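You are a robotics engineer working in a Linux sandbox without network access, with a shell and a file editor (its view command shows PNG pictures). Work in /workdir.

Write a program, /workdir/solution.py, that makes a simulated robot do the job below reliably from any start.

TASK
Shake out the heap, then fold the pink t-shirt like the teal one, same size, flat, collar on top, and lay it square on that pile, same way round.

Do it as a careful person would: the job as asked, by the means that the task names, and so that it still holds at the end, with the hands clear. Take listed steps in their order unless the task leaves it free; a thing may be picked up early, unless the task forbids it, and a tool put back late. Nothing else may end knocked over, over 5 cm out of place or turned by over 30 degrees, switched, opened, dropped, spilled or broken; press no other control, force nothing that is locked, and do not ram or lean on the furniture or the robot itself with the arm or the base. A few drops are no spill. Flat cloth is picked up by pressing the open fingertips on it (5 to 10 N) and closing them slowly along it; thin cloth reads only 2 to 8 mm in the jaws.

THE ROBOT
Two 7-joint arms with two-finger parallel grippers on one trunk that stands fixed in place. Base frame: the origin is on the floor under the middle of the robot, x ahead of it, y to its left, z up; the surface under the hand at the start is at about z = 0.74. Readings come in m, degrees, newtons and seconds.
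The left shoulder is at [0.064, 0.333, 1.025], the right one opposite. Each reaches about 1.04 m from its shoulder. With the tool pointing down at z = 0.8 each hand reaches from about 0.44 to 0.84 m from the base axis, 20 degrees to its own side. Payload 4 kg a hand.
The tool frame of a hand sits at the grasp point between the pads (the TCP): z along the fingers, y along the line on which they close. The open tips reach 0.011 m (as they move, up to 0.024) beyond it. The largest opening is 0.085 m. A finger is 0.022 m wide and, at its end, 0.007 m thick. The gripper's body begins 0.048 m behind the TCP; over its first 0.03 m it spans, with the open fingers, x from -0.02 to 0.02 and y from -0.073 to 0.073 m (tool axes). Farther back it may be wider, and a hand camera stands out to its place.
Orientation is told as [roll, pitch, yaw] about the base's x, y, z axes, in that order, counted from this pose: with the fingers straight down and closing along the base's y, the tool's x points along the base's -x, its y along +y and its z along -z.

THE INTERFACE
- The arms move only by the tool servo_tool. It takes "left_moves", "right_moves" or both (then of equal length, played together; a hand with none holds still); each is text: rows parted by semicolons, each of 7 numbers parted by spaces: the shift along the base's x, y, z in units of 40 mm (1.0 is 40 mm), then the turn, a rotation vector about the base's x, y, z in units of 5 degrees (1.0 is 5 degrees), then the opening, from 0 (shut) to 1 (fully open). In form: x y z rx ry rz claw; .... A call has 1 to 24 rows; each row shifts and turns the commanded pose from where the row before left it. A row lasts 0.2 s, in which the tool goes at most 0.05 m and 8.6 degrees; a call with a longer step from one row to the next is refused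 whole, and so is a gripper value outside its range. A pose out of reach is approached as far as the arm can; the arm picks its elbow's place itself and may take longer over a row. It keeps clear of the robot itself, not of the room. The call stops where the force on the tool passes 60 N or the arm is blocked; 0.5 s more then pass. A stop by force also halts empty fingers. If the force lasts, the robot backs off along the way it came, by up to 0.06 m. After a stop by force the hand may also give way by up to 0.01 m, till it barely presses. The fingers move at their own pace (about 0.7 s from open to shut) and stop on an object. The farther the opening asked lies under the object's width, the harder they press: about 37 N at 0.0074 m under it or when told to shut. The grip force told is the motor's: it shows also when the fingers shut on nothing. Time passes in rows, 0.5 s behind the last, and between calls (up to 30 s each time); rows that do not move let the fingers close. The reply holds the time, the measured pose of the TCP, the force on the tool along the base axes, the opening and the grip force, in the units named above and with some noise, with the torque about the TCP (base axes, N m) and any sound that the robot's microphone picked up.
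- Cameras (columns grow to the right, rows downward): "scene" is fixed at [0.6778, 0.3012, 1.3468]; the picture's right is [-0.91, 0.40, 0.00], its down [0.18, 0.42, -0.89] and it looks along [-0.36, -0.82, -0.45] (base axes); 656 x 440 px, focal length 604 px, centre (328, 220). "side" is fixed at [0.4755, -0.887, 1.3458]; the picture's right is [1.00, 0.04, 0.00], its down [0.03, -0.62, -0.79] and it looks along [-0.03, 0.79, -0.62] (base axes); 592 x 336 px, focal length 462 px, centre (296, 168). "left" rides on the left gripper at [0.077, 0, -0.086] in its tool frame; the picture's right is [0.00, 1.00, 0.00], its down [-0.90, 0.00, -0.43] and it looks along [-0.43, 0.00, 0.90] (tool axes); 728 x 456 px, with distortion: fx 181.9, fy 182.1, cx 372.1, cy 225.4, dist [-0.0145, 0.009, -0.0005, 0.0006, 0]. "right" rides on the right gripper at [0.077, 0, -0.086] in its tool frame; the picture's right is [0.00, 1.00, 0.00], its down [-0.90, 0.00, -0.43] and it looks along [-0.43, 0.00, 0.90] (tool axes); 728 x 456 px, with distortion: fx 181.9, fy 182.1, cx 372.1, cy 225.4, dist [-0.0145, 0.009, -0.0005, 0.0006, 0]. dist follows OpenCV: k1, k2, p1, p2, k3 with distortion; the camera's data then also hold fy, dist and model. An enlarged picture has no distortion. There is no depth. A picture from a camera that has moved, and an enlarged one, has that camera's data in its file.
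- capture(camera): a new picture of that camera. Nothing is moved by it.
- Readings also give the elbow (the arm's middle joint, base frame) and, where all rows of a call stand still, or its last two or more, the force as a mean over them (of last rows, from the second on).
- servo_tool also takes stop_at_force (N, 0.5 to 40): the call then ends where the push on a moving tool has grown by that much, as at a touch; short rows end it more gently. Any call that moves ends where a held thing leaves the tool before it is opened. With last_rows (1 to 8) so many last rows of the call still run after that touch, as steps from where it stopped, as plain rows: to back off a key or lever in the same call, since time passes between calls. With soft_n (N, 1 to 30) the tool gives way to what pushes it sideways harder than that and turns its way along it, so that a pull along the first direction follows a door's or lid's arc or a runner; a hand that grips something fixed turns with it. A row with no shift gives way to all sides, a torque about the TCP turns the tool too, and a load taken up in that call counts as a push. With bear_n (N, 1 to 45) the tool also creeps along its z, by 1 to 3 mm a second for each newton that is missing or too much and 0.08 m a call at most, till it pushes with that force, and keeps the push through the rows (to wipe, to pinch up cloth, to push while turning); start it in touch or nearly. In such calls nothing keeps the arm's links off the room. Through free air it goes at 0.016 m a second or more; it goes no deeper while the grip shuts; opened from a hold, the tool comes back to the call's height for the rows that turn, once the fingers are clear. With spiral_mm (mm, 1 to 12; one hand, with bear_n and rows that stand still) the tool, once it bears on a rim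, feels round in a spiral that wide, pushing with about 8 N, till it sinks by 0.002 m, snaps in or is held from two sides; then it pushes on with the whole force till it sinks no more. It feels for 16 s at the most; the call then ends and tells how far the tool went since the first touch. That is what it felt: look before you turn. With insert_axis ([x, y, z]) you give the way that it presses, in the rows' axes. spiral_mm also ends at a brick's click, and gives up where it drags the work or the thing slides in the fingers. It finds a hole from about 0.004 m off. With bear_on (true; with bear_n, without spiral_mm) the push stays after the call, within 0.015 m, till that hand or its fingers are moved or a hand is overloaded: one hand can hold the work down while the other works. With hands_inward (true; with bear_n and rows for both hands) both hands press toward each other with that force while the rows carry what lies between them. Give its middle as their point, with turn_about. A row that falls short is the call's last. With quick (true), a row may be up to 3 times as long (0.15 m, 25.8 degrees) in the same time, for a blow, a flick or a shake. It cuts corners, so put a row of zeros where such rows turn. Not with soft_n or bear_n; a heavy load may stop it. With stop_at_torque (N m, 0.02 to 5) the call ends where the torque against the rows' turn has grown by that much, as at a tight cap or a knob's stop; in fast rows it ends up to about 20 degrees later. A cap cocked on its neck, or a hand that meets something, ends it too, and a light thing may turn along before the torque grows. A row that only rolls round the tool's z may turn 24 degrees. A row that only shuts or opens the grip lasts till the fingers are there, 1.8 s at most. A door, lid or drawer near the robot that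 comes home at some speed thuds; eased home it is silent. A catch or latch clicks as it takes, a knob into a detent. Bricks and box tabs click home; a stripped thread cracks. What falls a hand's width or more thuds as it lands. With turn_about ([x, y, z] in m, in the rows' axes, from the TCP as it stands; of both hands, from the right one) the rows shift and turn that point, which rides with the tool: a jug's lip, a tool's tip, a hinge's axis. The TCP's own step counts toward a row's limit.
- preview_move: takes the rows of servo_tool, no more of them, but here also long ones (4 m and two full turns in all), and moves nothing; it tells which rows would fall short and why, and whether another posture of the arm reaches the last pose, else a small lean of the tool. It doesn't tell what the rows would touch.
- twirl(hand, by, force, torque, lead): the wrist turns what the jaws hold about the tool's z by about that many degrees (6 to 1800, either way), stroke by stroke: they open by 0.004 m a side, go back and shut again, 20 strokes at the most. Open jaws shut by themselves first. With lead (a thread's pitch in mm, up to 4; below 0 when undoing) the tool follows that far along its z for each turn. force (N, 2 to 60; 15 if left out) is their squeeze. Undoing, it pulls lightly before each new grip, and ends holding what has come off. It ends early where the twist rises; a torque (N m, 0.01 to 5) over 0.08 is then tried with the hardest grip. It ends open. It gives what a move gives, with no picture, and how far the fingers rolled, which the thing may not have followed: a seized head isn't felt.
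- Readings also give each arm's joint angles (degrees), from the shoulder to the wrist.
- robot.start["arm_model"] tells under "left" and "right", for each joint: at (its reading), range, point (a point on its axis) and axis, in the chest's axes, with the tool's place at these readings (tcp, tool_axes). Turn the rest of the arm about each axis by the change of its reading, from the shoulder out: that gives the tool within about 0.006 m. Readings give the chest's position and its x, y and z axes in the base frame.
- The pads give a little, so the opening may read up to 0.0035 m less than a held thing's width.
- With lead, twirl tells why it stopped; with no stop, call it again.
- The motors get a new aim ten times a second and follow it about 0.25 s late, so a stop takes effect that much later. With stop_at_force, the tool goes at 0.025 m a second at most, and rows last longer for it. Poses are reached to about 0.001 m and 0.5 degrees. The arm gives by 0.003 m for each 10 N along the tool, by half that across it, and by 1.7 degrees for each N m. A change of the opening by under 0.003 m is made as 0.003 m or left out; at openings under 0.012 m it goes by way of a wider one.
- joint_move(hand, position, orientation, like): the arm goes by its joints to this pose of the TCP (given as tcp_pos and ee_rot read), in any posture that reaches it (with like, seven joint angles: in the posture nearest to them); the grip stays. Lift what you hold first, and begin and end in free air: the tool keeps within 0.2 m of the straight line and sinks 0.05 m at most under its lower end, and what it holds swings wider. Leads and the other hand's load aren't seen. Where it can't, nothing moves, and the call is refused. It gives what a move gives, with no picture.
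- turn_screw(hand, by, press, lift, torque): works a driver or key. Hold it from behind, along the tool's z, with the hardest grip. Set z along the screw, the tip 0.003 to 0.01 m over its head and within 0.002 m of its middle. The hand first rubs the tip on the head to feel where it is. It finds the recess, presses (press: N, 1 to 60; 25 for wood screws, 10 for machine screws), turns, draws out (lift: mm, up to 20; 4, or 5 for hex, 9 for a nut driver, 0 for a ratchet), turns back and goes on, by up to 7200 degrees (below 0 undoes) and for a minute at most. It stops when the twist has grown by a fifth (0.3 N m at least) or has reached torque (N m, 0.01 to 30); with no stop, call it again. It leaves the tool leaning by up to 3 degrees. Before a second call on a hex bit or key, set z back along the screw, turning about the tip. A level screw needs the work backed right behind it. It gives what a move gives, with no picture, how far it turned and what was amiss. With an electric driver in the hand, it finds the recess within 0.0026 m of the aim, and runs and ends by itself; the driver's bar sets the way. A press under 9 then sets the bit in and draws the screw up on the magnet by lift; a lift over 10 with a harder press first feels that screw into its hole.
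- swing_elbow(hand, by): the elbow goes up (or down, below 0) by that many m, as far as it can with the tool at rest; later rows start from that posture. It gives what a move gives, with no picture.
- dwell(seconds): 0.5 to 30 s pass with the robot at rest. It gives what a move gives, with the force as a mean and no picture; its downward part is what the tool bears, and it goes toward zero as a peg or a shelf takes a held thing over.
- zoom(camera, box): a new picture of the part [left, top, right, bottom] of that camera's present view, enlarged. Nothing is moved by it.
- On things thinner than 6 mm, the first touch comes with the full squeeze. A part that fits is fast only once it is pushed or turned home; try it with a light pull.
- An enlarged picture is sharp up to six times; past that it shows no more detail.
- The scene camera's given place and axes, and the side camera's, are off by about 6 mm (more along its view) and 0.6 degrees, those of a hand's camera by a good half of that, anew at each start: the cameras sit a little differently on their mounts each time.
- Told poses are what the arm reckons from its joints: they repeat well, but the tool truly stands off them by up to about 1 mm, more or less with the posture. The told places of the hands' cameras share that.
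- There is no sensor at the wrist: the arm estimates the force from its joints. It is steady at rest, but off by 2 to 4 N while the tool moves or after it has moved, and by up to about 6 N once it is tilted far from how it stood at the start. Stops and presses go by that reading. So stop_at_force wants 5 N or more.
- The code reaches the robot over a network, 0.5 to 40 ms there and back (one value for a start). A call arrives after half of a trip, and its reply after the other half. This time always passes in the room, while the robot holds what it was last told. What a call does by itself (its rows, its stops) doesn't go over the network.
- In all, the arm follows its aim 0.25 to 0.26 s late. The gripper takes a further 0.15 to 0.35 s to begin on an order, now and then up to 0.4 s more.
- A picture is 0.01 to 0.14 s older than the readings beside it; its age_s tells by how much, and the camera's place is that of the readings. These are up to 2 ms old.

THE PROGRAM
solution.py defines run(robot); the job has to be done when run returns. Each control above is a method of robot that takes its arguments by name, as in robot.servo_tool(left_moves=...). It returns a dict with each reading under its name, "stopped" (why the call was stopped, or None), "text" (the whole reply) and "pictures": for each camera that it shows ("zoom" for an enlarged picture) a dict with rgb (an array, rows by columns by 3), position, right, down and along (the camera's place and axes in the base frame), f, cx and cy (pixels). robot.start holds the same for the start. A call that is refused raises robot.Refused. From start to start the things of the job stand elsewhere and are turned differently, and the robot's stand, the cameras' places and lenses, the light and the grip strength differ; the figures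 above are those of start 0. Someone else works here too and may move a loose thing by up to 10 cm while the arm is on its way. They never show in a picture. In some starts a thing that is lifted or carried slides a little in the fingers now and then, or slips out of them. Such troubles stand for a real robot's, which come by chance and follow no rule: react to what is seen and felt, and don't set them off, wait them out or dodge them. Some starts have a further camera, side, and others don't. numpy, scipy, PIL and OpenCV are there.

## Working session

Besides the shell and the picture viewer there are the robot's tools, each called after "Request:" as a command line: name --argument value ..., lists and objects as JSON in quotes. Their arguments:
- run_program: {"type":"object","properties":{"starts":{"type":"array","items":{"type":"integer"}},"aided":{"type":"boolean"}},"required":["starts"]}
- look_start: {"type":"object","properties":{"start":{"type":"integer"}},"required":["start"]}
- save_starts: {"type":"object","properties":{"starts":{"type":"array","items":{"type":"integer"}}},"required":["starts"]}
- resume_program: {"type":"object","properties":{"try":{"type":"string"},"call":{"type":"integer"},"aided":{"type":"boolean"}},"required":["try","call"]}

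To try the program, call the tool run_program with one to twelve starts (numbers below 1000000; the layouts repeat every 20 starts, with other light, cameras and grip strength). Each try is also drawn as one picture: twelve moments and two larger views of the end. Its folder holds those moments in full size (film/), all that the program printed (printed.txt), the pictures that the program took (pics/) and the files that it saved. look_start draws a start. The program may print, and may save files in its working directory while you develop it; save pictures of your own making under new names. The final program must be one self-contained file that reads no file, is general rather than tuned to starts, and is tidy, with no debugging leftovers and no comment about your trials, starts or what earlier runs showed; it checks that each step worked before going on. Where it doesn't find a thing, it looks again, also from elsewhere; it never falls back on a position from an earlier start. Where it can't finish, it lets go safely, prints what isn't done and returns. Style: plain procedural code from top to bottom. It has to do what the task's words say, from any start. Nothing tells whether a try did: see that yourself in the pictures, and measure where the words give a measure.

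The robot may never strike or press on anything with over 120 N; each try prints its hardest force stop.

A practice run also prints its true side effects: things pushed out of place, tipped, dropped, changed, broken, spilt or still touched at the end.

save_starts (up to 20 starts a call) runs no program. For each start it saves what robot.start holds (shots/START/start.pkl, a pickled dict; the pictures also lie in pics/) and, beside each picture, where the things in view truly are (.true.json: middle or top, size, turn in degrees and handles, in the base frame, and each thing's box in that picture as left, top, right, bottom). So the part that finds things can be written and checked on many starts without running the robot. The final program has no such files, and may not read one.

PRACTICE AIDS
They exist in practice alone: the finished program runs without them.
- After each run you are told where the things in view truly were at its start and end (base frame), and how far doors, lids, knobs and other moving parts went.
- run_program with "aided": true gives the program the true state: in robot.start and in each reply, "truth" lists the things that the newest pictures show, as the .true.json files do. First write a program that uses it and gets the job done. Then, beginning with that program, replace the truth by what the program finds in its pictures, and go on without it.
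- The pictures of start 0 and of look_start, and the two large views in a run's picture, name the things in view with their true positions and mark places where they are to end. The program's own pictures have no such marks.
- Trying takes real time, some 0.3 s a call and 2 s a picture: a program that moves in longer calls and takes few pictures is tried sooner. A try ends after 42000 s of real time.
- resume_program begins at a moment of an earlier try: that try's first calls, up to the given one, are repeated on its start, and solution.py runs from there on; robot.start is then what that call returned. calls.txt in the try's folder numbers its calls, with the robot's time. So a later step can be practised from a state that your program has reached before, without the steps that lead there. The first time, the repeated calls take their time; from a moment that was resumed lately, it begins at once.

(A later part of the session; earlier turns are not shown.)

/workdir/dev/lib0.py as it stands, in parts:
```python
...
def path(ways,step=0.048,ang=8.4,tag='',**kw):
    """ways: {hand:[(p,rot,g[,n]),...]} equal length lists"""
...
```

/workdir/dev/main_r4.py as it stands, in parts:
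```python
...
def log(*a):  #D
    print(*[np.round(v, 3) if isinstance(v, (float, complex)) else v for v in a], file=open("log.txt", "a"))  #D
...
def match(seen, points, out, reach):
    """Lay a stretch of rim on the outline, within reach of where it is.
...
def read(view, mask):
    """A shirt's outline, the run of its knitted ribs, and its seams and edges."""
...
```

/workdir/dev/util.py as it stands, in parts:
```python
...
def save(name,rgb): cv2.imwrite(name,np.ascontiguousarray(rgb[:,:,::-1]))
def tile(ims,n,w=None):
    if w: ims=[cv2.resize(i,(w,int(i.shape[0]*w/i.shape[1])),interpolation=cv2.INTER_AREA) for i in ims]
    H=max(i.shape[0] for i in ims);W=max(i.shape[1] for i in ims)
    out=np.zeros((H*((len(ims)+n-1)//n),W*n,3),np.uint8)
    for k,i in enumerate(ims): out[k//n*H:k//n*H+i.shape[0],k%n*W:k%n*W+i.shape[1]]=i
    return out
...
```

```bash
cd /workdir; cat > dev/pinches.py <<'E'
import sys,re,glob,numpy as np
for r in sys.argv[1:]:
    L=open(r+'/log.txt').read().split('\n'); ev=[]; cur=None; kept=''
    for l in L:
        m=re.match(r"\[(.*?)( \d+r)?\] real",l)
        if m: cur={'tag':m[1],'kept':kept}; ev.append(cur); continue
        m=re.match(r"  kept (\S+)",l)
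        if m: kept=m[1]
        m=re.match(r"     ([lr]):\[(.*?)\] F\[(.*?)\] w(\S+) g(\S+) q\[.*?\] \[(.*?)\]",l)
        if m: cur[m[1]]=(np.array(eval(m[2])),np.array(eval(m[3])),float(m[4]),float(m[5]),m[6])
    for i,e in enumerate(ev):
        if e['tag']=='down':
            for h in 'lr':
                if h in e:
                    o=ev[i-1].get(h); j=i+1; ss=[]
                    while ev[j]['tag']=='shut': ss.append(ev[j].get(h)); j+=1
                    n=next((x[h] for x in ev[j:] if h in x),None)
                    print(r[-2:],e['kept'][:12].ljust(12),h,'xy %.2f %.2f z %.4f'%tuple(e[h][0]),'[%s]'%' '.join(e[h][4].split()).ljust(14),'over %5.1f down %5.1f'%(o[1][2],e[h][1][2]),' '.join('| F%5.1f w%.4f g%4.1f'%(s[1][2],s[2],s[3]) for s in ss if s),'next w%.4f g%4.1f'%(n[2],n[3]) if n else '')
E
python3 dev/pinches.py runs/019_start{24,25,27,28,29,32,33,35} | cut -c1-190
```

```text
24 03_tip       r xy 0.63 -0.32 z 0.7684 [56. 0. 0.     ] over   0.9 down  11.9 | F 16.6 w0.0176 g 5.6 | F 14.3 w0.0068 g22.5 next w0.0061 g19.7
24 03_tip       l xy 0.41 -0.39 z 0.7682 [-90. 21. 0.   ] over   1.0 down   6.1 | F  7.7 w0.0187 g 4.4 | F  7.4 w0.0076 g26.5 next w0.0072 g24.2
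24 04_tip       r xy 0.45 -0.36 z 0.7629 [-43. 0. 0.    ] over   0.5 down   8.7 | F 13.4 w0.0151 g 3.4 next w0.0032 g31.8
24 04_tip       l xy 0.54 -0.33 z 0.7664 [-68. 22. 0.   ] over  -1.9 down   5.4 | F  6.2 w0.0068 g12.5 next w0.0068 g11.6
24 05_side      l xy 0.31 -0.51 z 0.7783 [-84. 36. 0.   ] over  -3.3 down   0.0 | F -0.9 w0.0000 g25.8 next w0.0472 g 0.1
24 05_side      r xy 0.71 -0.96 z 0.7819 [-47. 38. 0.   ] over  -4.0 down   1.6 | F  0.2 w0.0000 g16.6 next w0.0468 g 0.1
24 05_side      l xy 0.32 -0.52 z 0.7647 [-83. 38. 0.   ] over   1.2 down   3.2 | F  2.7 w0.0032 g 6.1 next w0.0032 g 5.7
24 05_side      r xy 0.70 -0.95 z 0.7639 [-47. 37. 0.   ] over   0.6 down   1.9 | F  2.4 w0.0036 g31.9 next w0.0036 g32.0
24 06_side      l xy 0.56 -0.36 z 0.7714 [-79. 33. 0.   ] over  -4.2 down   0.0 | F -0.2 w0.0014 g31.6 next w0.0014 g31.5
24 06_side      r xy 0.62 -0.94 z 0.7774 [-79. 29. 0.   ] over  -4.5 down   0.2 | F  0.0 w0.0022 g31.6 next w0.0022 g31.5
24 07_fold_side l xy 0.59 -0.33 z 0.7754 [-80. 35. 0.   ] over  -4.6 down   0.7 | F  0.3 w0.0000 g25.3 next w0.0382 g 0.0
24 07_fold_side r xy 0.62 -0.95 z 0.7816 [-81. 30. 0.   ] over  -3.7 down   0.8 | F -0.1 w0.0000 g25.5 next w0.0382 g 0.0
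24 07_fold_side l xy 0.59 -0.34 z 0.7662 [-79. 36. 0.   ] over   1.2 down   4.9 | F  5.0 w0.0036 g14.8 next w0.0032 g31.9
24 07_fold_side r xy 0.62 -0.94 z 0.7678 [-81. 29. 0.   ] over  -0.2 down   4.3 | F  2.9 w0.0025 g12.2 next w0.0025 g11.8
24 08_half      r xy 0.37 -0.95 z 0.7657 [-0. 0. 0.     ] over   0.7 down   6.5 | F  6.3 w0.0025 g32.0 next w0.0025 g31.8
24 12_lift      l xy 0.36 -0.33 z 0.7649 [73. -7. 0.    ] over  -1.1 down   6.5 | F  9.5 w0.0036 g31.8 next w0.0036 g31.7
24 12_lift      r xy 0.34 -0.59 z 0.7631 [85. 0. 0.     ] over  -0.1 down  11.4 | F 17.1 w0.0043 g18.3 next w0.0036 g31.9
25 03_tip       r xy 0.54 -0.56 z 0.7646 [-77. 0. 0.    ] over   2.1 down  11.1 | F 16.6 w0.0172 g10.5 | F 14.3 w0.0108 g29.6 next w0.0092 g25.1
25 03_tip       l xy 0.38 -0.33 z 0.7654 [-82. 7. 0.    ] over   1.4 down   7.0 | F  5.8 w0.0056 g12.0 next w0.0048 g29.9
25 04_tip       r xy 0.67 -0.21 z 0.7615 [67. 0. 0.     ] over   1.7 down   7.0 | F  7.5 w0.0032 g30.2 next w0.0032 g29.6
25 04_tip       l xy 0.46 -0.33 z 0.7666 [-70. 15. 0.   ] over  -0.2 down   8.2 | F  8.6 w0.0072 g 4.2 next w0.0064 g 4.4
25 05_tip       r xy 0.31 -1.05 z 0.7739 [-115. 16. 0.  ] over   3.4 down  14.3 | F 12.9 w0.0296 g 6.5 | F 16.9 w0.0056 g 9.6 next w0.0032 g29.7
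25 05_tip       l xy 0.37 -0.25 z 0.7667 [-85. 0. 0.    ] over   0.5 down  12.3 | F 12.7 w0.0088 g12.9 next w0.0056 g22.8
25 06_tip       r xy 0.35 -0.57 z 0.7633 [16. 0. 0.     ] over   2.7 down  12.6 | F 15.5 w0.0100 g 1.5 next w0.0040 g11.1
25 06_tip       l xy 0.43 -0.28 z 0.7647 [-86. 3. 0.    ] over   0.3 down   6.3 | F  6.7 w0.0056 g 5.7 next w0.0040 g29.3
25 07_hem       r xy 0.31 -0.25 z 0.7631 [-37. -3. 0.   ] over   2.0 down  14.7 | F 14.3 w0.0032 g29.7 next w0.0032 g29.9
25 07_hem       l xy 0.51 -0.31 z 0.7665 [-60. 16. 0.   ] over   0.2 down   4.6 | F  5.2 w0.0044 g 4.1 next w0.0044 g 4.2
25 08_side      l xy 0.45 -0.24 z 0.7638 [-108. 0. 0.   ] over   0.2 down   7.6 | F  6.8 w0.0088 g 3.3 next w0.0040 g 9.1
25 08_side      r xy 0.27 -0.80 z 0.7633 [-108. 0. 0.   ] over   1.9 down  10.0 | F 10.5 w0.0028 g29.9 next w0.0028 g29.9
25 09_fold_side l xy 0.57 -0.26 z 0.7668 [-82. 18. 0.   ] over   2.2 down   6.8 | F  7.8 w0.0108 g 2.8 next w0.0052 g 2.7
25 09_fold_side r xy 0.63 -0.87 z 0.7671 [-81. 20. 0.   ] over   3.5 down   6.5 | F  6.8 w0.0044 g10.9 next w0.0036 g29.5
25 10_half      r xy 0.41 -0.86 z 0.7682 [-0. 0. 0.     ] over   3.3 down  13.0 | F 12.5 w0.0036 g30.0 next w0.0036 g30.0
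25 14_lift      l xy 0.40 -0.27 z 0.7670 [77. 0. 0.     ] over  -0.7 down  10.7 | F 16.6 w0.0072 g25.0 | F 15.2 w0.0072 g25.8 | F 14.1 w0.0068 g25.0 next w0.0060 g23.7
25 14_lift      r xy 0.40 -0.52 z 0.7646 [89. 0. 0.     ] over   2.5 down  14.5 | F 13.7 w0.0236 g20.9 | F 13.4 w0.0236 g20.8 | F 12.4 w0.0228 g19.0 next w0.0032 g30.0
27 03_tip       r xy 0.56 -0.29 z 0.7649 [60. 0. 0.     ] over   0.3 down  10.3 | F 14.9 w0.0088 g21.3 next w0.0068 g18.6
27 03_tip       l xy 0.42 -0.42 z 0.7660 [-66. 25. 0.   ] over   1.0 down   5.0 | F  4.8 w0.0076 g 1.4 next w0.0036 g21.3
27 04_tip       r xy 0.72 -0.39 z 0.7628 [50. 0. 0.     ] over  -0.4 down   5.9 | F  7.9 w0.0240 g 2.7 | F  5.0 w0.0044 g10.6 next w0.0040 g21.1
27 04_tip       l xy 0.42 -0.32 z 0.7661 [-80. 9. 0.    ] over   1.2 down   7.6 | F  9.0 w0.0048 g13.7 next w0.0044 g13.0
27 05_hem       r xy 0.63 -0.33 z 0.7639 [56. 0. 0.     ] over   1.2 down   9.1 | F 11.2 w0.0060 g20.8 next w0.0048 g20.6
27 05_hem       l xy 0.42 -0.37 z 0.7679 [-79. 17. 0.   ] over   0.9 down   6.7 | F  6.1 w0.0064 g13.3 next w0.0052 g20.6
27 06_tip       r xy 0.50 -0.36 z 0.7633 [-36. 0. 0.    ] over   0.2 down   7.9 | F 10.2 w0.0064 g12.2 next w0.0052 g21.1
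27 06_tip       l xy 0.53 -0.32 z 0.7658 [-72. 20. 0.   ] over  -1.4 down   5.2 | F  5.0 w0.0068 g 4.8 next w0.0064 g 4.4
27 07_tip       r xy 0.32 -1.02 z 0.7629 [-105. 8. 0.   ] over   1.8 down   4.9 | F  6.1 w0.0032 g20.7 next w0.0032 g20.4
27 07_tip       l xy 0.43 -0.29 z 0.7661 [-82. 5. 0.    ] over   1.4 down   7.9 | F  7.0 w0.0048 g11.7 next w0.0040 g20.3
27 08_side      l xy 0.68 -0.31 z 0.7664 [-76. 47. 0.   ] over  -0.7 down   6.4 | F  5.8 w0.0068 g12.7 next w0.0068 g12.2
27 08_side      r xy 0.35 -0.75 z 0.7637 [-110. 0. 0.   ] over   0.2 down   7.6 | F  6.8 w0.0036 g20.8 next w0.0032 g21.0
27 09_side      l xy 0.61 -0.33 z 0.7668 [-78. 36. 0.   ] over  -2.5 down   1.6 | F  2.8 w0.0060 g 2.8 next w0.0056 g 1.5
27 09_side      r xy 0.65 -0.92 z 0.7734 [-78. 32. 0.   ] over  -2.9 down   1.5 | F  0.9 w0.0020 g20.6 next w0.0020 g21.2
27 10_fold_side l xy 0.57 -0.29 z 0.7722 [-83. 23. 0.   ] over  -3.2 down   1.0 | F  1.0 w0.0020 g20.5 next w0.0020 g20.5
27 10_fold_side r xy 0.61 -0.90 z 0.7771 [-83. 21. 0.   ] over  -3.6 down  -0.3 | F -0.4 w0.0000 g16.7 next w0.0380 g 0.1
27 10_fold_side r xy 0.61 -0.89 z 0.7672 [-83. 20. 0.   ] over   0.3 down   5.4 | F  5.5 w0.0044 g 7.3 next w0.0040 g 7.4
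27 11_half      r xy 0.39 -0.92 z 0.7668 [-2. 0. 0.     ] over   1.6 down   9.2 | F  8.1 w0.0024 g20.9 next w0.0024 g21.1
27 15_lift      l xy 0.40 -0.38 z 0.7678 [78. -20. 0.   ] over   1.4 down   8.9 | F  6.9 w0.0032 g20.8 next w0.0032 g20.8
27 15_lift      r xy 0.38 -0.62 z 0.7638 [87. 0. 0.     ] over  -0.7 down  11.6 | F 17.0 w0.0040 g20.7 next w0.0040 g20.7
28 03_tip       r xy 0.68 -0.45 z 0.7627 [-16. 0. 0.    ] over  -0.5 down   8.0 | F  8.1 w0.0051 g12.4 next w0.0043 g27.6
28 04_tip       r xy 0.49 -0.42 z 0.7646 [-66. 0. 0.    ] over   0.4 down  12.7 | F 14.5 w0.0032 g27.7 next w0.0027 g27.8
28 04_tip       l xy 0.48 -0.35 z 0.7658 [-56. 19. 0.   ] over   0.0 down   5.8 | F  6.1 w0.0043 g 5.1 next w0.0041 g 4.1
28 05_hem       r xy 0.68 -1.00 z 0.7630 [-72. 50. 0.   ] over  -0.4 down   4.2 | F  2.9 w0.0084 g 4.3 next w0.0032 g27.5
28 05_hem       l xy 0.45 -0.37 z 0.7655 [-77. 19. 0.   ] over   0.1 down   4.3 | F  5.6 w0.0065 g 3.7 next w0.0032 g27.4
28 06_side      l xy 0.28 -0.53 z 0.7788 [-95. 40. 0.   ] over  -2.4 down   1.0 | F  1.0 w0.0000 g22.8 next w0.0467 g 0.2
28 06_side      r xy 0.65 -0.97 z 0.7703 [-49. 32. 0.   ] over  -3.7 down   1.4 | F -0.6 w0.0024 g27.6 next w0.0019 g27.6
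28 06_side      l xy 0.28 -0.53 z 0.7644 [-93. 41. 0.   ] over   0.4 down   5.4 | F  4.6 w0.0051 g 5.1 next w0.0049 g 4.5
28 07_side      l xy 0.57 -0.27 z 0.7644 [-78. 18. 0.   ] over   1.7 down   3.8 | F  4.6 w0.0043 g15.3 next w0.0041 g27.9
28 07_side      r xy 0.68 -0.85 z 0.7655 [-75. 25. 0.   ] over  -3.0 down   4.0 | F  5.2 w0.0032 g28.3 next w0.0032 g27.9
28 08_fold_side l xy 0.58 -0.30 z 0.7719 [-84. 26. 0.   ] over  -2.2 down   0.5 | F  0.1 w0.0000 g22.4 next w0.0381 g 0.0
28 08_fold_side r xy 0.60 -0.92 z 0.7789 [-85. 22. 0.   ] over  -3.0 down   1.2 | F  1.2 w0.0000 g22.9 next w0.0381 g 0.1
28 08_fold_side l xy 0.58 -0.31 z 0.7659 [-83. 28. 0.   ] over   0.4 down   4.0 | F  4.7 w0.0035 g14.0 next w0.0032 g28.0
28 08_fold_side r xy 0.59 -0.91 z 0.7668 [-85. 20. 0.   ] over   1.4 down   8.1 | F  6.4 w0.0043 g17.6 next w0.0043 g17.3
28 09_half      r xy 0.40 -0.90 z 0.7671 [-1. 0. 0.     ] over   2.4 down  10.3 | F  9.2 w0.0024 g28.3 next w0.0019 g28.1
28 13_lift      l xy 0.40 -0.29 z 0.7619 [74. -3. 0.    ] over   0.4 down   9.2 | F 16.3 w0.0067 g23.3 next w0.0065 g22.4
28 13_lift      r xy 0.38 -0.55 z 0.7627 [86. 0. 0.     ] over   0.1 down  12.1 | F 24.7 w0.0105 g15.7 next w0.0043 g28.1
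29 03_tip       r xy 0.62 -0.56 z 0.7657 [-67. 0. 0.    ] over   0.8 down   8.2 | F 11.9 w0.0132 g 4.7 next w0.0068 g23.4
29 03_tip       l xy 0.41 -0.38 z 0.7675 [-77. 18. 0.   ] over  -2.0 down   2.2 | F  3.8 w0.0064 g 8.9 next w0.0060 g 8.9
29 04_tip       r xy 0.45 -0.54 z 0.7634 [-14. 0. 0.    ] over   1.3 down   9.9 | F 12.6 w0.0036 g 8.5 next w0.0032 g 8.2
29 04_tip       l xy 0.51 -0.33 z 0.7674 [-74. 20. 0.   ] over  -0.5 down   3.6 | F  4.7 w0.0040 g 9.4 next w0.0036 g 8.4
29 05_side      l xy 0.40 -0.48 z 0.7654 [-63. 35. 0.   ] over  -4.3 down   2.6 | F  2.3 w0.0076 g 1.4 next w0.0040 g 5.4
29 05_side      r xy 0.67 -0.97 z 0.7660 [-58. 37. 0.   ] over  -3.4 down   1.8 | F  2.3 w0.0032 g27.8 next w0.0032 g27.6
29 06_side      l xy 0.61 -0.33 z 0.7752 [-77. 36. 0.   ] over  -4.5 down  -0.8 | F -1.2 w0.0020 g27.6 next w0.0020 g28.2
29 06_side      r xy 0.67 -0.92 z 0.7826 [-76. 34. 0.   ] over  -4.1 down  -1.0 | F -1.3 w0.0000 g22.2 next w0.0467 g 0.1
29 06_side      r xy 0.66 -0.92 z 0.7666 [-77. 33. 0.   ] over  -0.1 down   4.0 | F  5.2 w0.0040 g 6.5 next w0.0040 g 6.1
29 07_fold_side l xy 0.59 -0.32 z 0.7673 [-83. 32. 0.   ] over  -3.8 down   2.4 | F  1.8 w0.0032 g13.5 next w0.0027 g27.5
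29 07_fold_side r xy 0.59 -0.94 z 0.7679 [-85. 25. 0.   ] over  -4.4 down   3.9 | F  4.3 w0.0044 g16.8 next w0.0040 g16.9
29 08_half      r xy 0.40 -0.93 z 0.7676 [-1. 0. 0.     ] over   1.7 down   8.7 | F  8.4 w0.0032 g28.1 next w0.0027 g27.8
29 12_lift      l xy 0.40 -0.28 z 0.7651 [69. 0. 0.     ] over  -1.7 down   6.0 | F 10.8 w0.0060 g15.9 | F  9.7 w0.0060 g15.8 | F  8.5 w0.0060 g16.0 next w0.0052 g28.2
29 12_lift      r xy 0.36 -0.54 z 0.7651 [81. 0. 0.     ] over   0.5 down  12.5 | F 12.3 w0.0232 g19.7 | F 12.3 w0.0232 g20.6 | F 11.1 w0.0224 g18.8 next w0.0000 g20.3
29 13_tip       r xy 0.64 -0.43 z 0.7632 [-50. 0. 0.    ] over   0.1 down   3.9 | F  6.4 w0.0036 g28.1 next w0.0036 g27.6
29 13_tip       l xy 0.47 -0.34 z 0.7682 [-82. 19. 0.   ] over  -1.8 down   4.3 | F  6.1 w0.0052 g13.2 next w0.0044 g27.8
32 03_tip       r xy 0.44 -0.37 z 0.7650 [-14. 0. 0.    ] over   0.5 down   9.9 | F 13.0 w0.0307 g 5.5 | F 14.3 w0.0089 g24.7 next w0.0076 g21.1
32 04_tip       r xy 0.57 -0.42 z 0.7651 [-65. 0. 0.    ] over  -0.7 down  10.8 | F 12.4 w0.0048 g17.4 next w0.0040 g30.5
32 04_tip       l xy 0.41 -0.29 z 0.7637 [-78. 3. 0.    ] over  -0.3 down   5.2 | F  5.6 w0.0065 g 5.7 next w0.0060 g 5.1
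32 05_tip       r xy 0.33 -1.03 z 0.7656 [-96. 10. 0.   ] over   0.5 down   5.8 | F  6.2 w0.0056 g 8.6 next w0.0032 g30.6
32 05_tip       l xy 0.52 -0.26 z 0.7643 [-74. 10. 0.   ] over   0.9 down   3.8 | F  2.9 w0.0053 g 5.9 next w0.0053 g 5.5
32 06_tip       r xy 0.55 -0.61 z 0.7648 [26. 0. 0.     ] over  -0.1 down  10.5 | F 10.7 w0.0120 g 5.5 next w0.0043 g30.7
32 06_tip       l xy 0.41 -0.26 z 0.7669 [-74. 0. 0.    ] over   0.0 down   7.9 | F  8.9 w0.0065 g12.7 next w0.0060 g15.4
32 07_hem       r xy 0.35 -0.24 z 0.7632 [-37. 0. 0.    ] over  -1.2 down  11.4 | F 13.0 w0.0036 g11.8 next w0.0036 g11.3
32 07_hem       l xy 0.55 -0.35 z 0.7662 [-69. 26. 0.   ] over  -0.2 down   4.3 | F  4.3 w0.0056 g 4.1 next w0.0053 g 3.7
32 08_side      l xy 0.30 -0.52 z 0.7769 [-86. 37. 0.   ] over  -5.4 down   0.7 | F  0.2 w0.0000 g24.7 next w0.0473 g 0.0
32 08_side      r xy 0.71 -0.95 z 0.7833 [-46. 37. 0.   ] over  -1.4 down   2.0 | F -2.1 w0.0000 g24.9 next w0.0473 g 0.1
32 08_side      l xy 0.30 -0.52 z 0.7637 [-85. 38. 0.   ] over  -2.1 down   2.3 | F  2.7 w0.0036 g 9.2 next w0.0036 g 9.3
32 08_side      r xy 0.70 -0.94 z 0.7645 [-46. 35. 0.   ] over  -1.9 down   0.2 | F  0.7 w0.0032 g30.8 next w0.0029 g30.8
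32 09_side      l xy 0.64 -0.28 z 0.7659 [-79. 34. 0.   ] over  -4.1 down   4.2 | F  5.9 w0.0036 g30.8 next w0.0036 g30.8
32 09_side      r xy 0.66 -0.85 z 0.7658 [-82. 24. 0.   ] over  -4.9 down   3.4 | F  4.8 w0.0032 g30.4 next w0.0032 g30.8
32 10_fold_side l xy 0.63 -0.25 z 0.7665 [-86. 30. 0.   ] over  -0.4 down   4.4 | F  2.8 w0.0032 g31.2 next w0.0032 g30.6
32 10_fold_side r xy 0.57 -0.87 z 0.7661 [-95. 12. 0.   ] over   0.0 down   3.5 | F  4.0 w0.0056 g 5.6 next w0.0053 g 4.6
32 11_half      r xy 0.40 -0.88 z 0.7666 [-1. 0. 0.     ] over  -0.6 down   7.0 | F  7.8 w0.0019 g30.9 next w0.0019 g31.0
32 15_lift      l xy 0.39 -0.25 z 0.7652 [71. 0. 0.     ] over  -0.3 down   8.4 | F  9.9 w0.0060 g24.7 | F  8.6 w0.0060 g24.4 | F  7.7 w0.0060 g24.1 next w0.0060 g23.8
32 15_lift      r xy 0.36 -0.51 z 0.7646 [83. 0. 0.     ] over  -0.6 down  11.0 | F 14.1 w0.0232 g18.2 | F 12.6 w0.0216 g19.9 | F 12.1 w0.0211 g19.0 next w0.0000 g24.9
33 03_tip       r xy 0.68 -0.42 z 0.7632 [9. 0. 0.      ] over  -2.3 down   3.5 | F  6.5 w0.0185 g 2.2 | F  5.5 w0.0041 g35.9 next w0.0041 g35.7
33 03_tip       l xy 0.37 -0.32 z 0.7662 [-66. 5. 0.    ] over  -0.2 down   7.5 | F  7.5 w0.0244 g 1.8 | F  6.2 w0.0063 g22.3 next w0.0059 g22.0
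33 04_side      l xy 0.38 -0.36 z 0.7643 [-78. 11. 0.   ] over  -1.2 down   9.8 | F 10.9 w0.0033 g35.1 next w0.0033 g36.1
33 04_side      r xy 0.50 -0.90 z 0.7650 [-78. 4. 0.    ] over   0.1 down   4.5 | F  7.3 w0.0056 g35.3 next w0.0052 g35.2
33 05_side      l xy 0.61 -0.35 z 0.7657 [-77. 40. 0.   ] over  -2.2 down   6.5 | F  6.4 w0.0022 g35.7 next w0.0022 g36.2
33 05_side      r xy 0.62 -0.96 z 0.7663 [-80. 34. 0.   ] over  -3.9 down   4.7 | F  4.7 w0.0030 g36.3 next w0.0030 g35.5
33 06_fold_side l xy 0.58 -0.32 z 0.7732 [-82. 31. 0.   ] over  -4.0 down  -1.1 | F -1.3 w0.0015 g 1.2 next w0.0381 g 0.0
33 06_fold_side r xy 0.60 -0.96 z 0.7816 [-82. 30. 0.   ] over  -4.9 down   0.1 | F -0.4 w0.0000 g25.1 next w0.0381 g 0.0
33 06_fold_side r xy 0.60 -0.95 z 0.7671 [-82. 29. 0.   ] over  -0.4 down   3.5 | F  3.3 w0.0033 g13.7 next w0.0033 g13.9
33 06_fold_side l xy 0.58 -0.34 z 0.7669 [-81. 34. 0.   ] over   0.5 down   4.2 | F  3.1 w0.0085 g 2.9 next w0.0030 g35.7
33 07_half      r xy 0.38 -0.95 z 0.7671 [0. 0. 0.      ] over   0.4 down   6.9 | F  8.4 w0.0019 g35.7 next w0.0019 g36.3
33 11_lift      l xy 0.37 -0.29 z 0.7650 [71. 0. 0.     ] over  -1.2 down   5.3 | F  7.6 w0.0044 g31.0 next w0.0041 g35.9
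33 11_lift      r xy 0.34 -0.56 z 0.7626 [83. 0. 0.     ] over  -0.9 down   7.7 | F 27.4 w0.0059 g21.2 next w0.0052 g35.6
33 12_result    r xy 0.72 -0.08 z 0.8027 [6. 4. 0.      ] over  -1.2 down   3.1 | F  4.3 w0.0033 g11.6 next w0.0033 g12.1
33 12_result    l xy 0.48 -0.32 z 0.7668 [-93. 18. 0.   ] over  -0.9 down   4.7 | F  5.4 w0.0233 g 1.8 | F  4.2 w0.0059 g 8.1 next w0.0041 g36.0
33 13_side      l xy 0.64 -0.29 z 0.7742 [-84. 39. 0.   ] over  -3.7 down   0.3 | F  0.0 w0.0000 g28.9 next w0.0474 g 0.0
33 13_side      r xy 0.41 -0.87 z 0.7631 [-112. 0. 0.   ] over  -0.1 down   7.3 | F 10.1 w0.0078 g 5.5 next w0.0030 g32.8
33 13_side      l xy 0.64 -0.29 z 0.7658 [-84. 40. 0.   ] over  -1.3 down   5.6 | F  5.4 w0.0033 g11.6 next w0.0033 g12.2
35 03_tip       r xy 0.48 -0.49 z 0.7672 [34. 0. 0.     ] over   0.4 down  17.6 | F 16.8 w0.0107 g20.7 next w0.0075 g20.4
35 04_tip       r xy 0.63 -0.48 z 0.7635 [40. 0. 0.     ] over  -1.2 down   6.7 | F  7.4 w0.0049 g 8.4 next w0.0041 g21.8
35 04_tip       l xy 0.49 -0.36 z 0.7671 [-77. 23. 0.   ] over   2.9 down   7.4 | F  7.8 w0.0052 g10.0 next w0.0043 g22.0
35 05_hem       r xy 0.69 -0.28 z 0.7627 [60. 0. 0.     ] over  -0.1 down   4.5 | F  6.3 w0.0032 g21.9 next w0.0032 g21.5
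35 05_hem       l xy 0.38 -0.43 z 0.7668 [-56. 25. 0.   ] over   2.5 down   5.2 | F  7.2 w0.0035 g17.1 next w0.0041 g 5.8
35 06_side      l xy 0.29 -0.54 z 0.7722 [-89. 44. 0.   ] over  -1.7 down   1.9 | F  1.7 w0.0000 g16.1 next w0.0473 g 0.1
35 06_side      r xy 0.63 -0.96 z 0.7668 [-50. 29. 0.   ] over  -4.6 down   2.0 | F  2.8 w0.0125 g 1.5 next w0.0032 g21.9
35 06_side      l xy 0.29 -0.55 z 0.7650 [-88. 45. 0.   ] over   1.0 down   6.1 | F  6.6 w0.0041 g10.7 next w0.0035 g22.2
35 07_fold_side l xy 0.58 -0.26 z 0.7656 [-85. 22. 0.   ] over   3.3 down   6.5 | F  7.5 w0.0041 g21.6 next w0.0041 g22.2
35 07_fold_side r xy 0.59 -0.88 z 0.7663 [-87. 15. 0.   ] over  -3.5 down   4.3 | F  4.5 w0.0041 g22.2 next w0.0041 g21.6
35 08_half      r xy 0.41 -0.90 z 0.7671 [-1. 0. 0.     ] over  -0.4 down   7.9 | F  7.4 w0.0041 g21.8 next w0.0032 g21.7
35 13_tip       r xy 0.73 -0.59 z 0.7639 [-46. 4. 0.    ] over   0.5 down   3.6 | F  6.1 w0.0064 g10.8 next w0.0061 g10.2
35 13_tip       l xy 0.47 -0.34 z 0.7697 [-79. 18. 0.   ] over   0.1 down   9.6 | F  9.6 w0.0099 g15.7 next w0.0087 g20.5
35 14_side      l xy 0.66 -0.23 z 0.7743 [-1. 33. 0.    ] over   4.0 down  12.5 | F  9.6 w0.0029 g21.7 next w0.0023 g21.7
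35 14_side      r xy 0.30 -0.48 z 0.7634 [24. -1. 0.    ] over  -0.8 down  12.6 | F 17.2 w0.0043 g13.4 next w0.0035 g22.0
```

```bash
cd /workdir; ls runs/019_start24/pics | tail -12; ls runs/019_start24/film; python3 - <<'E'
import sys; sys.path.insert(0,'dev')
import util,cv2,glob,re
ims=[]
for s in (24,25,27,28,33):
    r=f'runs/019_start{s}'
    L=open(r+'/log.txt').read()
    for cam in ('right',):
        f=re.findall(r"pic (\S+_%s.png) result"%cam,L)[0]
        im=cv2.imread(r+'/pics/'+f)[...,::-1]; print(im.shape)
        ims.append(cv2.resize(im[80:380,100:400],None,fx=1.7,fy=1.7,interpolation=cv2.INTER_CUBIC))
util.save('view/a.png',util.tile(ims,3))
E
```

```text
233_zoom.json
233_zoom.png
234_scene.json
234_scene.png
235_right.json
235_right.png
236_left.json
236_left.png
237_left.json
237_left.png
238_left.json
238_left.png
00_0s.png
01_33s.png
02_53s.png
03_80s.png
04_105s.png
05_126s.png
06_157s.png
07_187s.png
08_238s.png
09_263s.png
10_284s.png
11_304s.png
(456, 728, 3)
(456, 728, 3)
(456, 728, 3)
(456, 728, 3)
(456, 728, 3)
```

View /workdir/runs/019_start28/film.png

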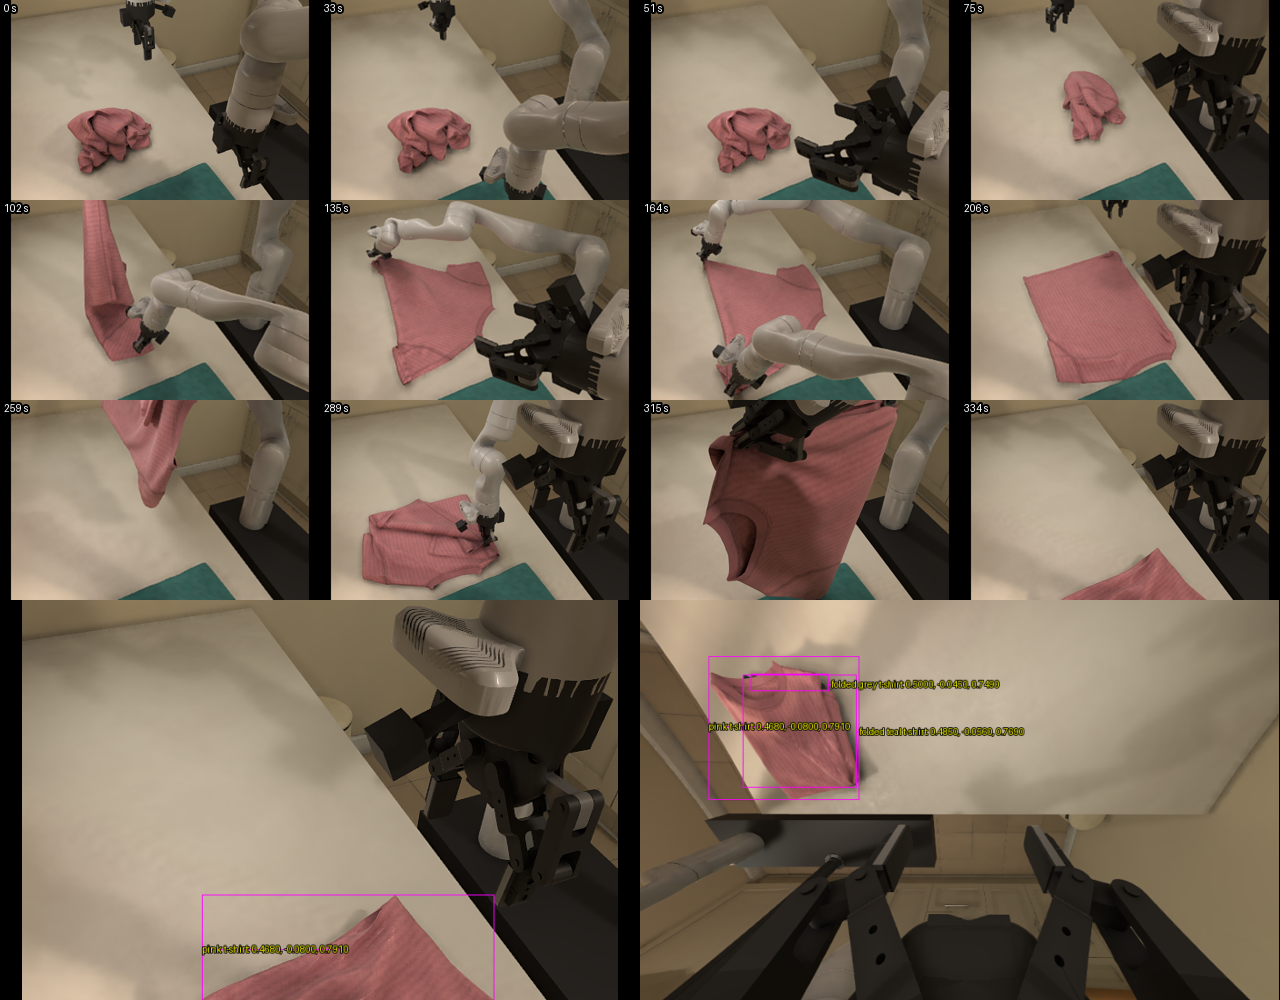

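```bash
cd /workdir; cat dev/t8.py; cat dev/sheet.py; cat dev/draw.py; for s in 26 30 31 34; do echo == $s; grep "kept\|flat:\|side holds\|TROUBLE\|  length\|  fit" runs/019_start$s/log.txt | sed 's/area.*//; s/np.float64//g; s/np.complex128//g' | cut -c1-110 | grep -v "^  fit" | tr '\n' '|' | tr -s ' '; echo; done; python3 dev/sheet.py 7 270 all runs/019_start{26,30,31,34}
```

```text
import sys,glob,pickle,time; sys.path.insert(0,'/workdir/dev')
import numpy as np, cv2, util, draw, t1
import main as M
draw.setup(); ims=[]
M.log=lambda *a:None
for run in sorted(glob.glob('runs/010_start*')+glob.glob('runs/009_start*')):
    t1.pile_of(run)
    for f in sorted(glob.glob(run+'/v*.png')):
        v,fit,spots,tr,cr=draw.kept(f)
        if not fit or not tr or 'own_corners' not in tr or 'fold' not in fit: continue
        hem=np.mean(tr['own_corners'][:2],0)
        if tr['neck'][1]<hem[1]-0.2: continue
        seen=M.read(v,M.patch(v,M.is_pink))
        if not cr: continue
        fit=M.fit_shirt(seen,cr)
        q=M.side_holds(seen,fit) if fit['score']>0.95 else None
        sp=[a[0] for a in q or []]
        print(f,round(fit['score'],2),q and np.round([a[1] for a in q],2), [np.round([h[0] for h in M.shoulder_holds(seen,fit,s)],1) for s in (1,-1)],[np.round([h[0] for h in M.hem_holds(seen,fit,s)],1) for s in (1,-1)])
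        ims.append(draw.draw(v,fit,sp,f[5:-4]+f" {fit['score']:.2f}",tr))
util.save('view/a.png',util.tile(ims,4,450))
import sys,glob; sys.path.insert(0,'/workdir/dev')
import draw,util,cv2,numpy as np
# usage: sheet.py N W tags(comma) box runs...
n,w,tags=int(sys.argv[1]),int(sys.argv[2]),sys.argv[3].split(',')
ims=[]
for r in sys.argv[4:]:
    for f in sorted(glob.glob(r+'/v*.png')):
        tag=f.split('/v')[-1][:-4]
        if tags!=['all'] and not any(tag[3:]==s for s in tags) or tag[3:]=='pile': continue
        v,fit,spots,tr,cr=draw.kept(f)
        box=(0.2,0.86,-0.42,0.34) if 'result' in tag else (0.2,0.86,-0.86,-0.1) if tag[3:] in('hover','lift') else (0.12,0.86,-1.15,-0.1)
        im=draw.draw(v,fit,spots,'',tr,box); im=cv2.resize(im,(w,int(im.shape[0]*w/im.shape[1])),interpolation=cv2.INTER_AREA)
        cv2.putText(im,r.split('start')[-1]+' '+tag+(f" {fit['score']:.2f}" if fit else ''),(3,im.shape[0]-6),0,0.5,(255,255,0),1); ims.append(im)
util.save('/workdir/view/a.png',util.tile(ims,n))
import sys,pickle,glob; sys.path.insert(0,'/workdir/dev')
import util,numpy as np,cv2
import main as M
def px(p): return (int(round((p.imag-M.Y0)/M.RES)),int(round((p.real-M.X0)/M.RES)))
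def show(a,x0=0.12,x1=0.86,y0=-1.15,y1=-0.1):
    return np.ascontiguousarray(a[int((x0-M.X0)/M.RES):int((x1-M.X0)/M.RES),int((y0-M.Y0)/M.RES):int((y1-M.Y0)/M.RES)][::-1,::-1])
def draw(view,fit=None,spots=(),text='',tr=None,box=()):
    im=np.clip(view,0,255).astype(np.uint8).copy()
    if fit:
        q=M.both_sides(M.dots(M.OUTLINE,0.012)[0]); z=M.on_table(fit,q)[0]; over=M.beside(fit['origin']+fit['axis']*q,fit['fold'])<0
        for p,o in zip(z,over): cv2.circle(im,px(p),1,(0,160,0) if o else (0,0,255),-1)
    for p in spots: cv2.circle(im,px(p),5,(255,255,0),1)
    if tr and 'own_corners' in tr:
        for p,c in zip(tr['own_corners']+[tr['neck']],[(0,0,0),(0,0,0),(255,255,255),(255,255,255),(0,255,255)]): cv2.drawMarker(im,px(complex(*p[:2])),c,cv2.MARKER_CROSS,7)
    im=show(im,*box)
    for i,s in enumerate(text.split('\n')): cv2.putText(im,s,(3,14+16*i),0,0.48,(0,0,0),1)
    return im
def kept(f):
    return (cv2.imread(f)[...,::-1].astype(np.float32),)+pickle.load(open(f[:-4]+'.pkl','rb'))
def setup():
    M.now.update(table=0.74,top=0.779,shoulder={'left':np.array([0.064,0.333,1.025]),'right':np.array([0.064,-0.333,1.025])})
def sheet(runs,n=5,w=None,skip=('pile',),only=None):
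    ims=[]
    for r in runs:
        for f in sorted(glob.glob(r+'/v*.png')):
            tag=f.split('/v')[-1][:-4]
            if any(s in tag for s in skip) or (only and not any(s in tag for s in only)): continue
            v,fit,spots,tr,cr=kept(f)
            ims.append(draw(v,fit,spots,r.split('start')[-1]+' '+tag+(f" {fit['score']:.2f}" if fit else '')+(f" open {tr.get('lies_open')}" if tr else ''),tr,(0.12,0.86,-0.75,0.3) if 'result' in tag else ()))
    util.save('/workdir/view/a.png',util.tile(ims,n,w))
if __name__=='__main__': sheet(sys.argv[2:],int(sys.argv[1]),380)
== 26
 kept 01_pile | kept 02_pile | kept 03_tip | length 0.7| kept 04_tip | length 0.716| flat: collar 0.624 hem 0.101 front 0.296 score 1.172| side holds 3.4 None| kept 05_tip | length 0.668| flat: collar 0.83 hem 0.364 front 1.0 score 1.776| side holds 3.4 None| kept 06_hem | length 0.764| flat: collar 0.0 hem 0.75 front 0.0 score 1.378| side holds 2.404 (((0.6599333620132452-0.19767949567001797j), (0.6040279329608939+0.185j)), ((0.348208115734| kept 07_side | kept 08_tip | length 0.716| flat: collar 0.591 hem 0.04 front 1.0 score 1.516| side holds 3.4 None| kept 09_tip |
== 30
 kept 01_pile | kept 02_pile | kept 03_tip | length 0.584| kept 04_tip | length 0.78| flat: collar 0.635 hem 0.736 front 0.599 score 1.89| side holds 1.09 (((0.32816903794456953-0.49709888027779736j), (0.6040279329608939+0.185j)), ((0.691353308241| kept 05_side | flat: collar 0.883 hem 0.939 front 0.661 score 1.284| side holds 1.242 (((0.25923839025243983-0.2745948637720787j), (0.6040279329608939+0.185j)), ((0.257682397073| kept 06_side | flat: collar 0.76 hem 0.925 front 0.606 score 1.696| side holds 1.555 (((0.24046706578670926-0.3089702263099227j), (0.6232282608695652+0.14j)), ((0.2375110632021| kept 07_side | flat: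 collar 0.521 hem 0.88 front 0.403 score 1.642| side holds 1.801 (((0.23557815989496167-0.29266207562282687j), (0.6232282608695652+0.14j)), ((0.245707518696| kept 08_side | flat: collar 0.881 hem 0.905 front 0.378 score 1.718| side holds 1.324 (((0.5455734398955252-0.28428059479332646j), (0.6040279329608939-0.185j)), ((0.623585411064| kept 09_hem | length 0.72| flat: collar 0.36 hem 0.562 front 0.251 score 1.512| side holds 2.96 (((0.23334870751634204-0.5597221476969347j), (0.5481340782122905+0.3j)), ((0.654251305457573| kept 10_side | flat: collar 0.461 hem 0.902 front 0.331 score 1.531| side holds 1.413 (((0.2629488347219541-0.27593732130436976j), (0.5772960893854748+0.24j)), ((0.2759191153144| kept 11_side | flat: collar 0.569 hem 0.962 front 0.402 score 1.807| side holds 1.347 (((0.6378581512989593-0.3296306777090787j), (0.6040279329608939-0.185j)), ((0.6117360314299| kept 12_side |
== 31
 kept 01_pile | kept 02_pile | kept 03_tip | length 0.672| kept 04_tip | length 0.764| flat: collar 0.0 hem 0.947 front 0.0 score 1.721| side holds 3.4 None| kept 05_hem | length 0.668| kept 06_tip | length 0.672| flat: collar 0.15 hem 0.981 front 0.591 score 1.539| side holds 1.433 (((0.7127179788772152-0.252669040379805j), (0.6040279329608939-0.185j)), ((0.68529720051949| kept 07_side |TROUBLE the cloth is not in the fingers| kept 08_tip | length 0.748| kept 09_tip |
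== 34
 kept 01_pile | kept 02_pile | kept 03_tip | length 0.68| kept 04_tip | length 0.784| flat: collar 0.909 hem 0.082 front 0.246 score 1.59| side holds 3.4 None| kept 05_hem | length 0.856| kept 06_tip | length 0.856| flat: collar 0.407 hem 0.535 front 0.57 score 1.023| side holds 1.427 (((0.5891047613276437-0.29772009688122986j), (0.5481340782122905-0.3j)), ((0.35296976133909| kept 07_side | flat: collar 0.457 hem 0.492 front 0.289 score 1.3| side holds 3.4 None| kept 08_hem | length 0.712| flat: collar 0.194 hem 0.971 front 0.0 score 1.641| side holds 3.4 None| kept 09_hem |
```

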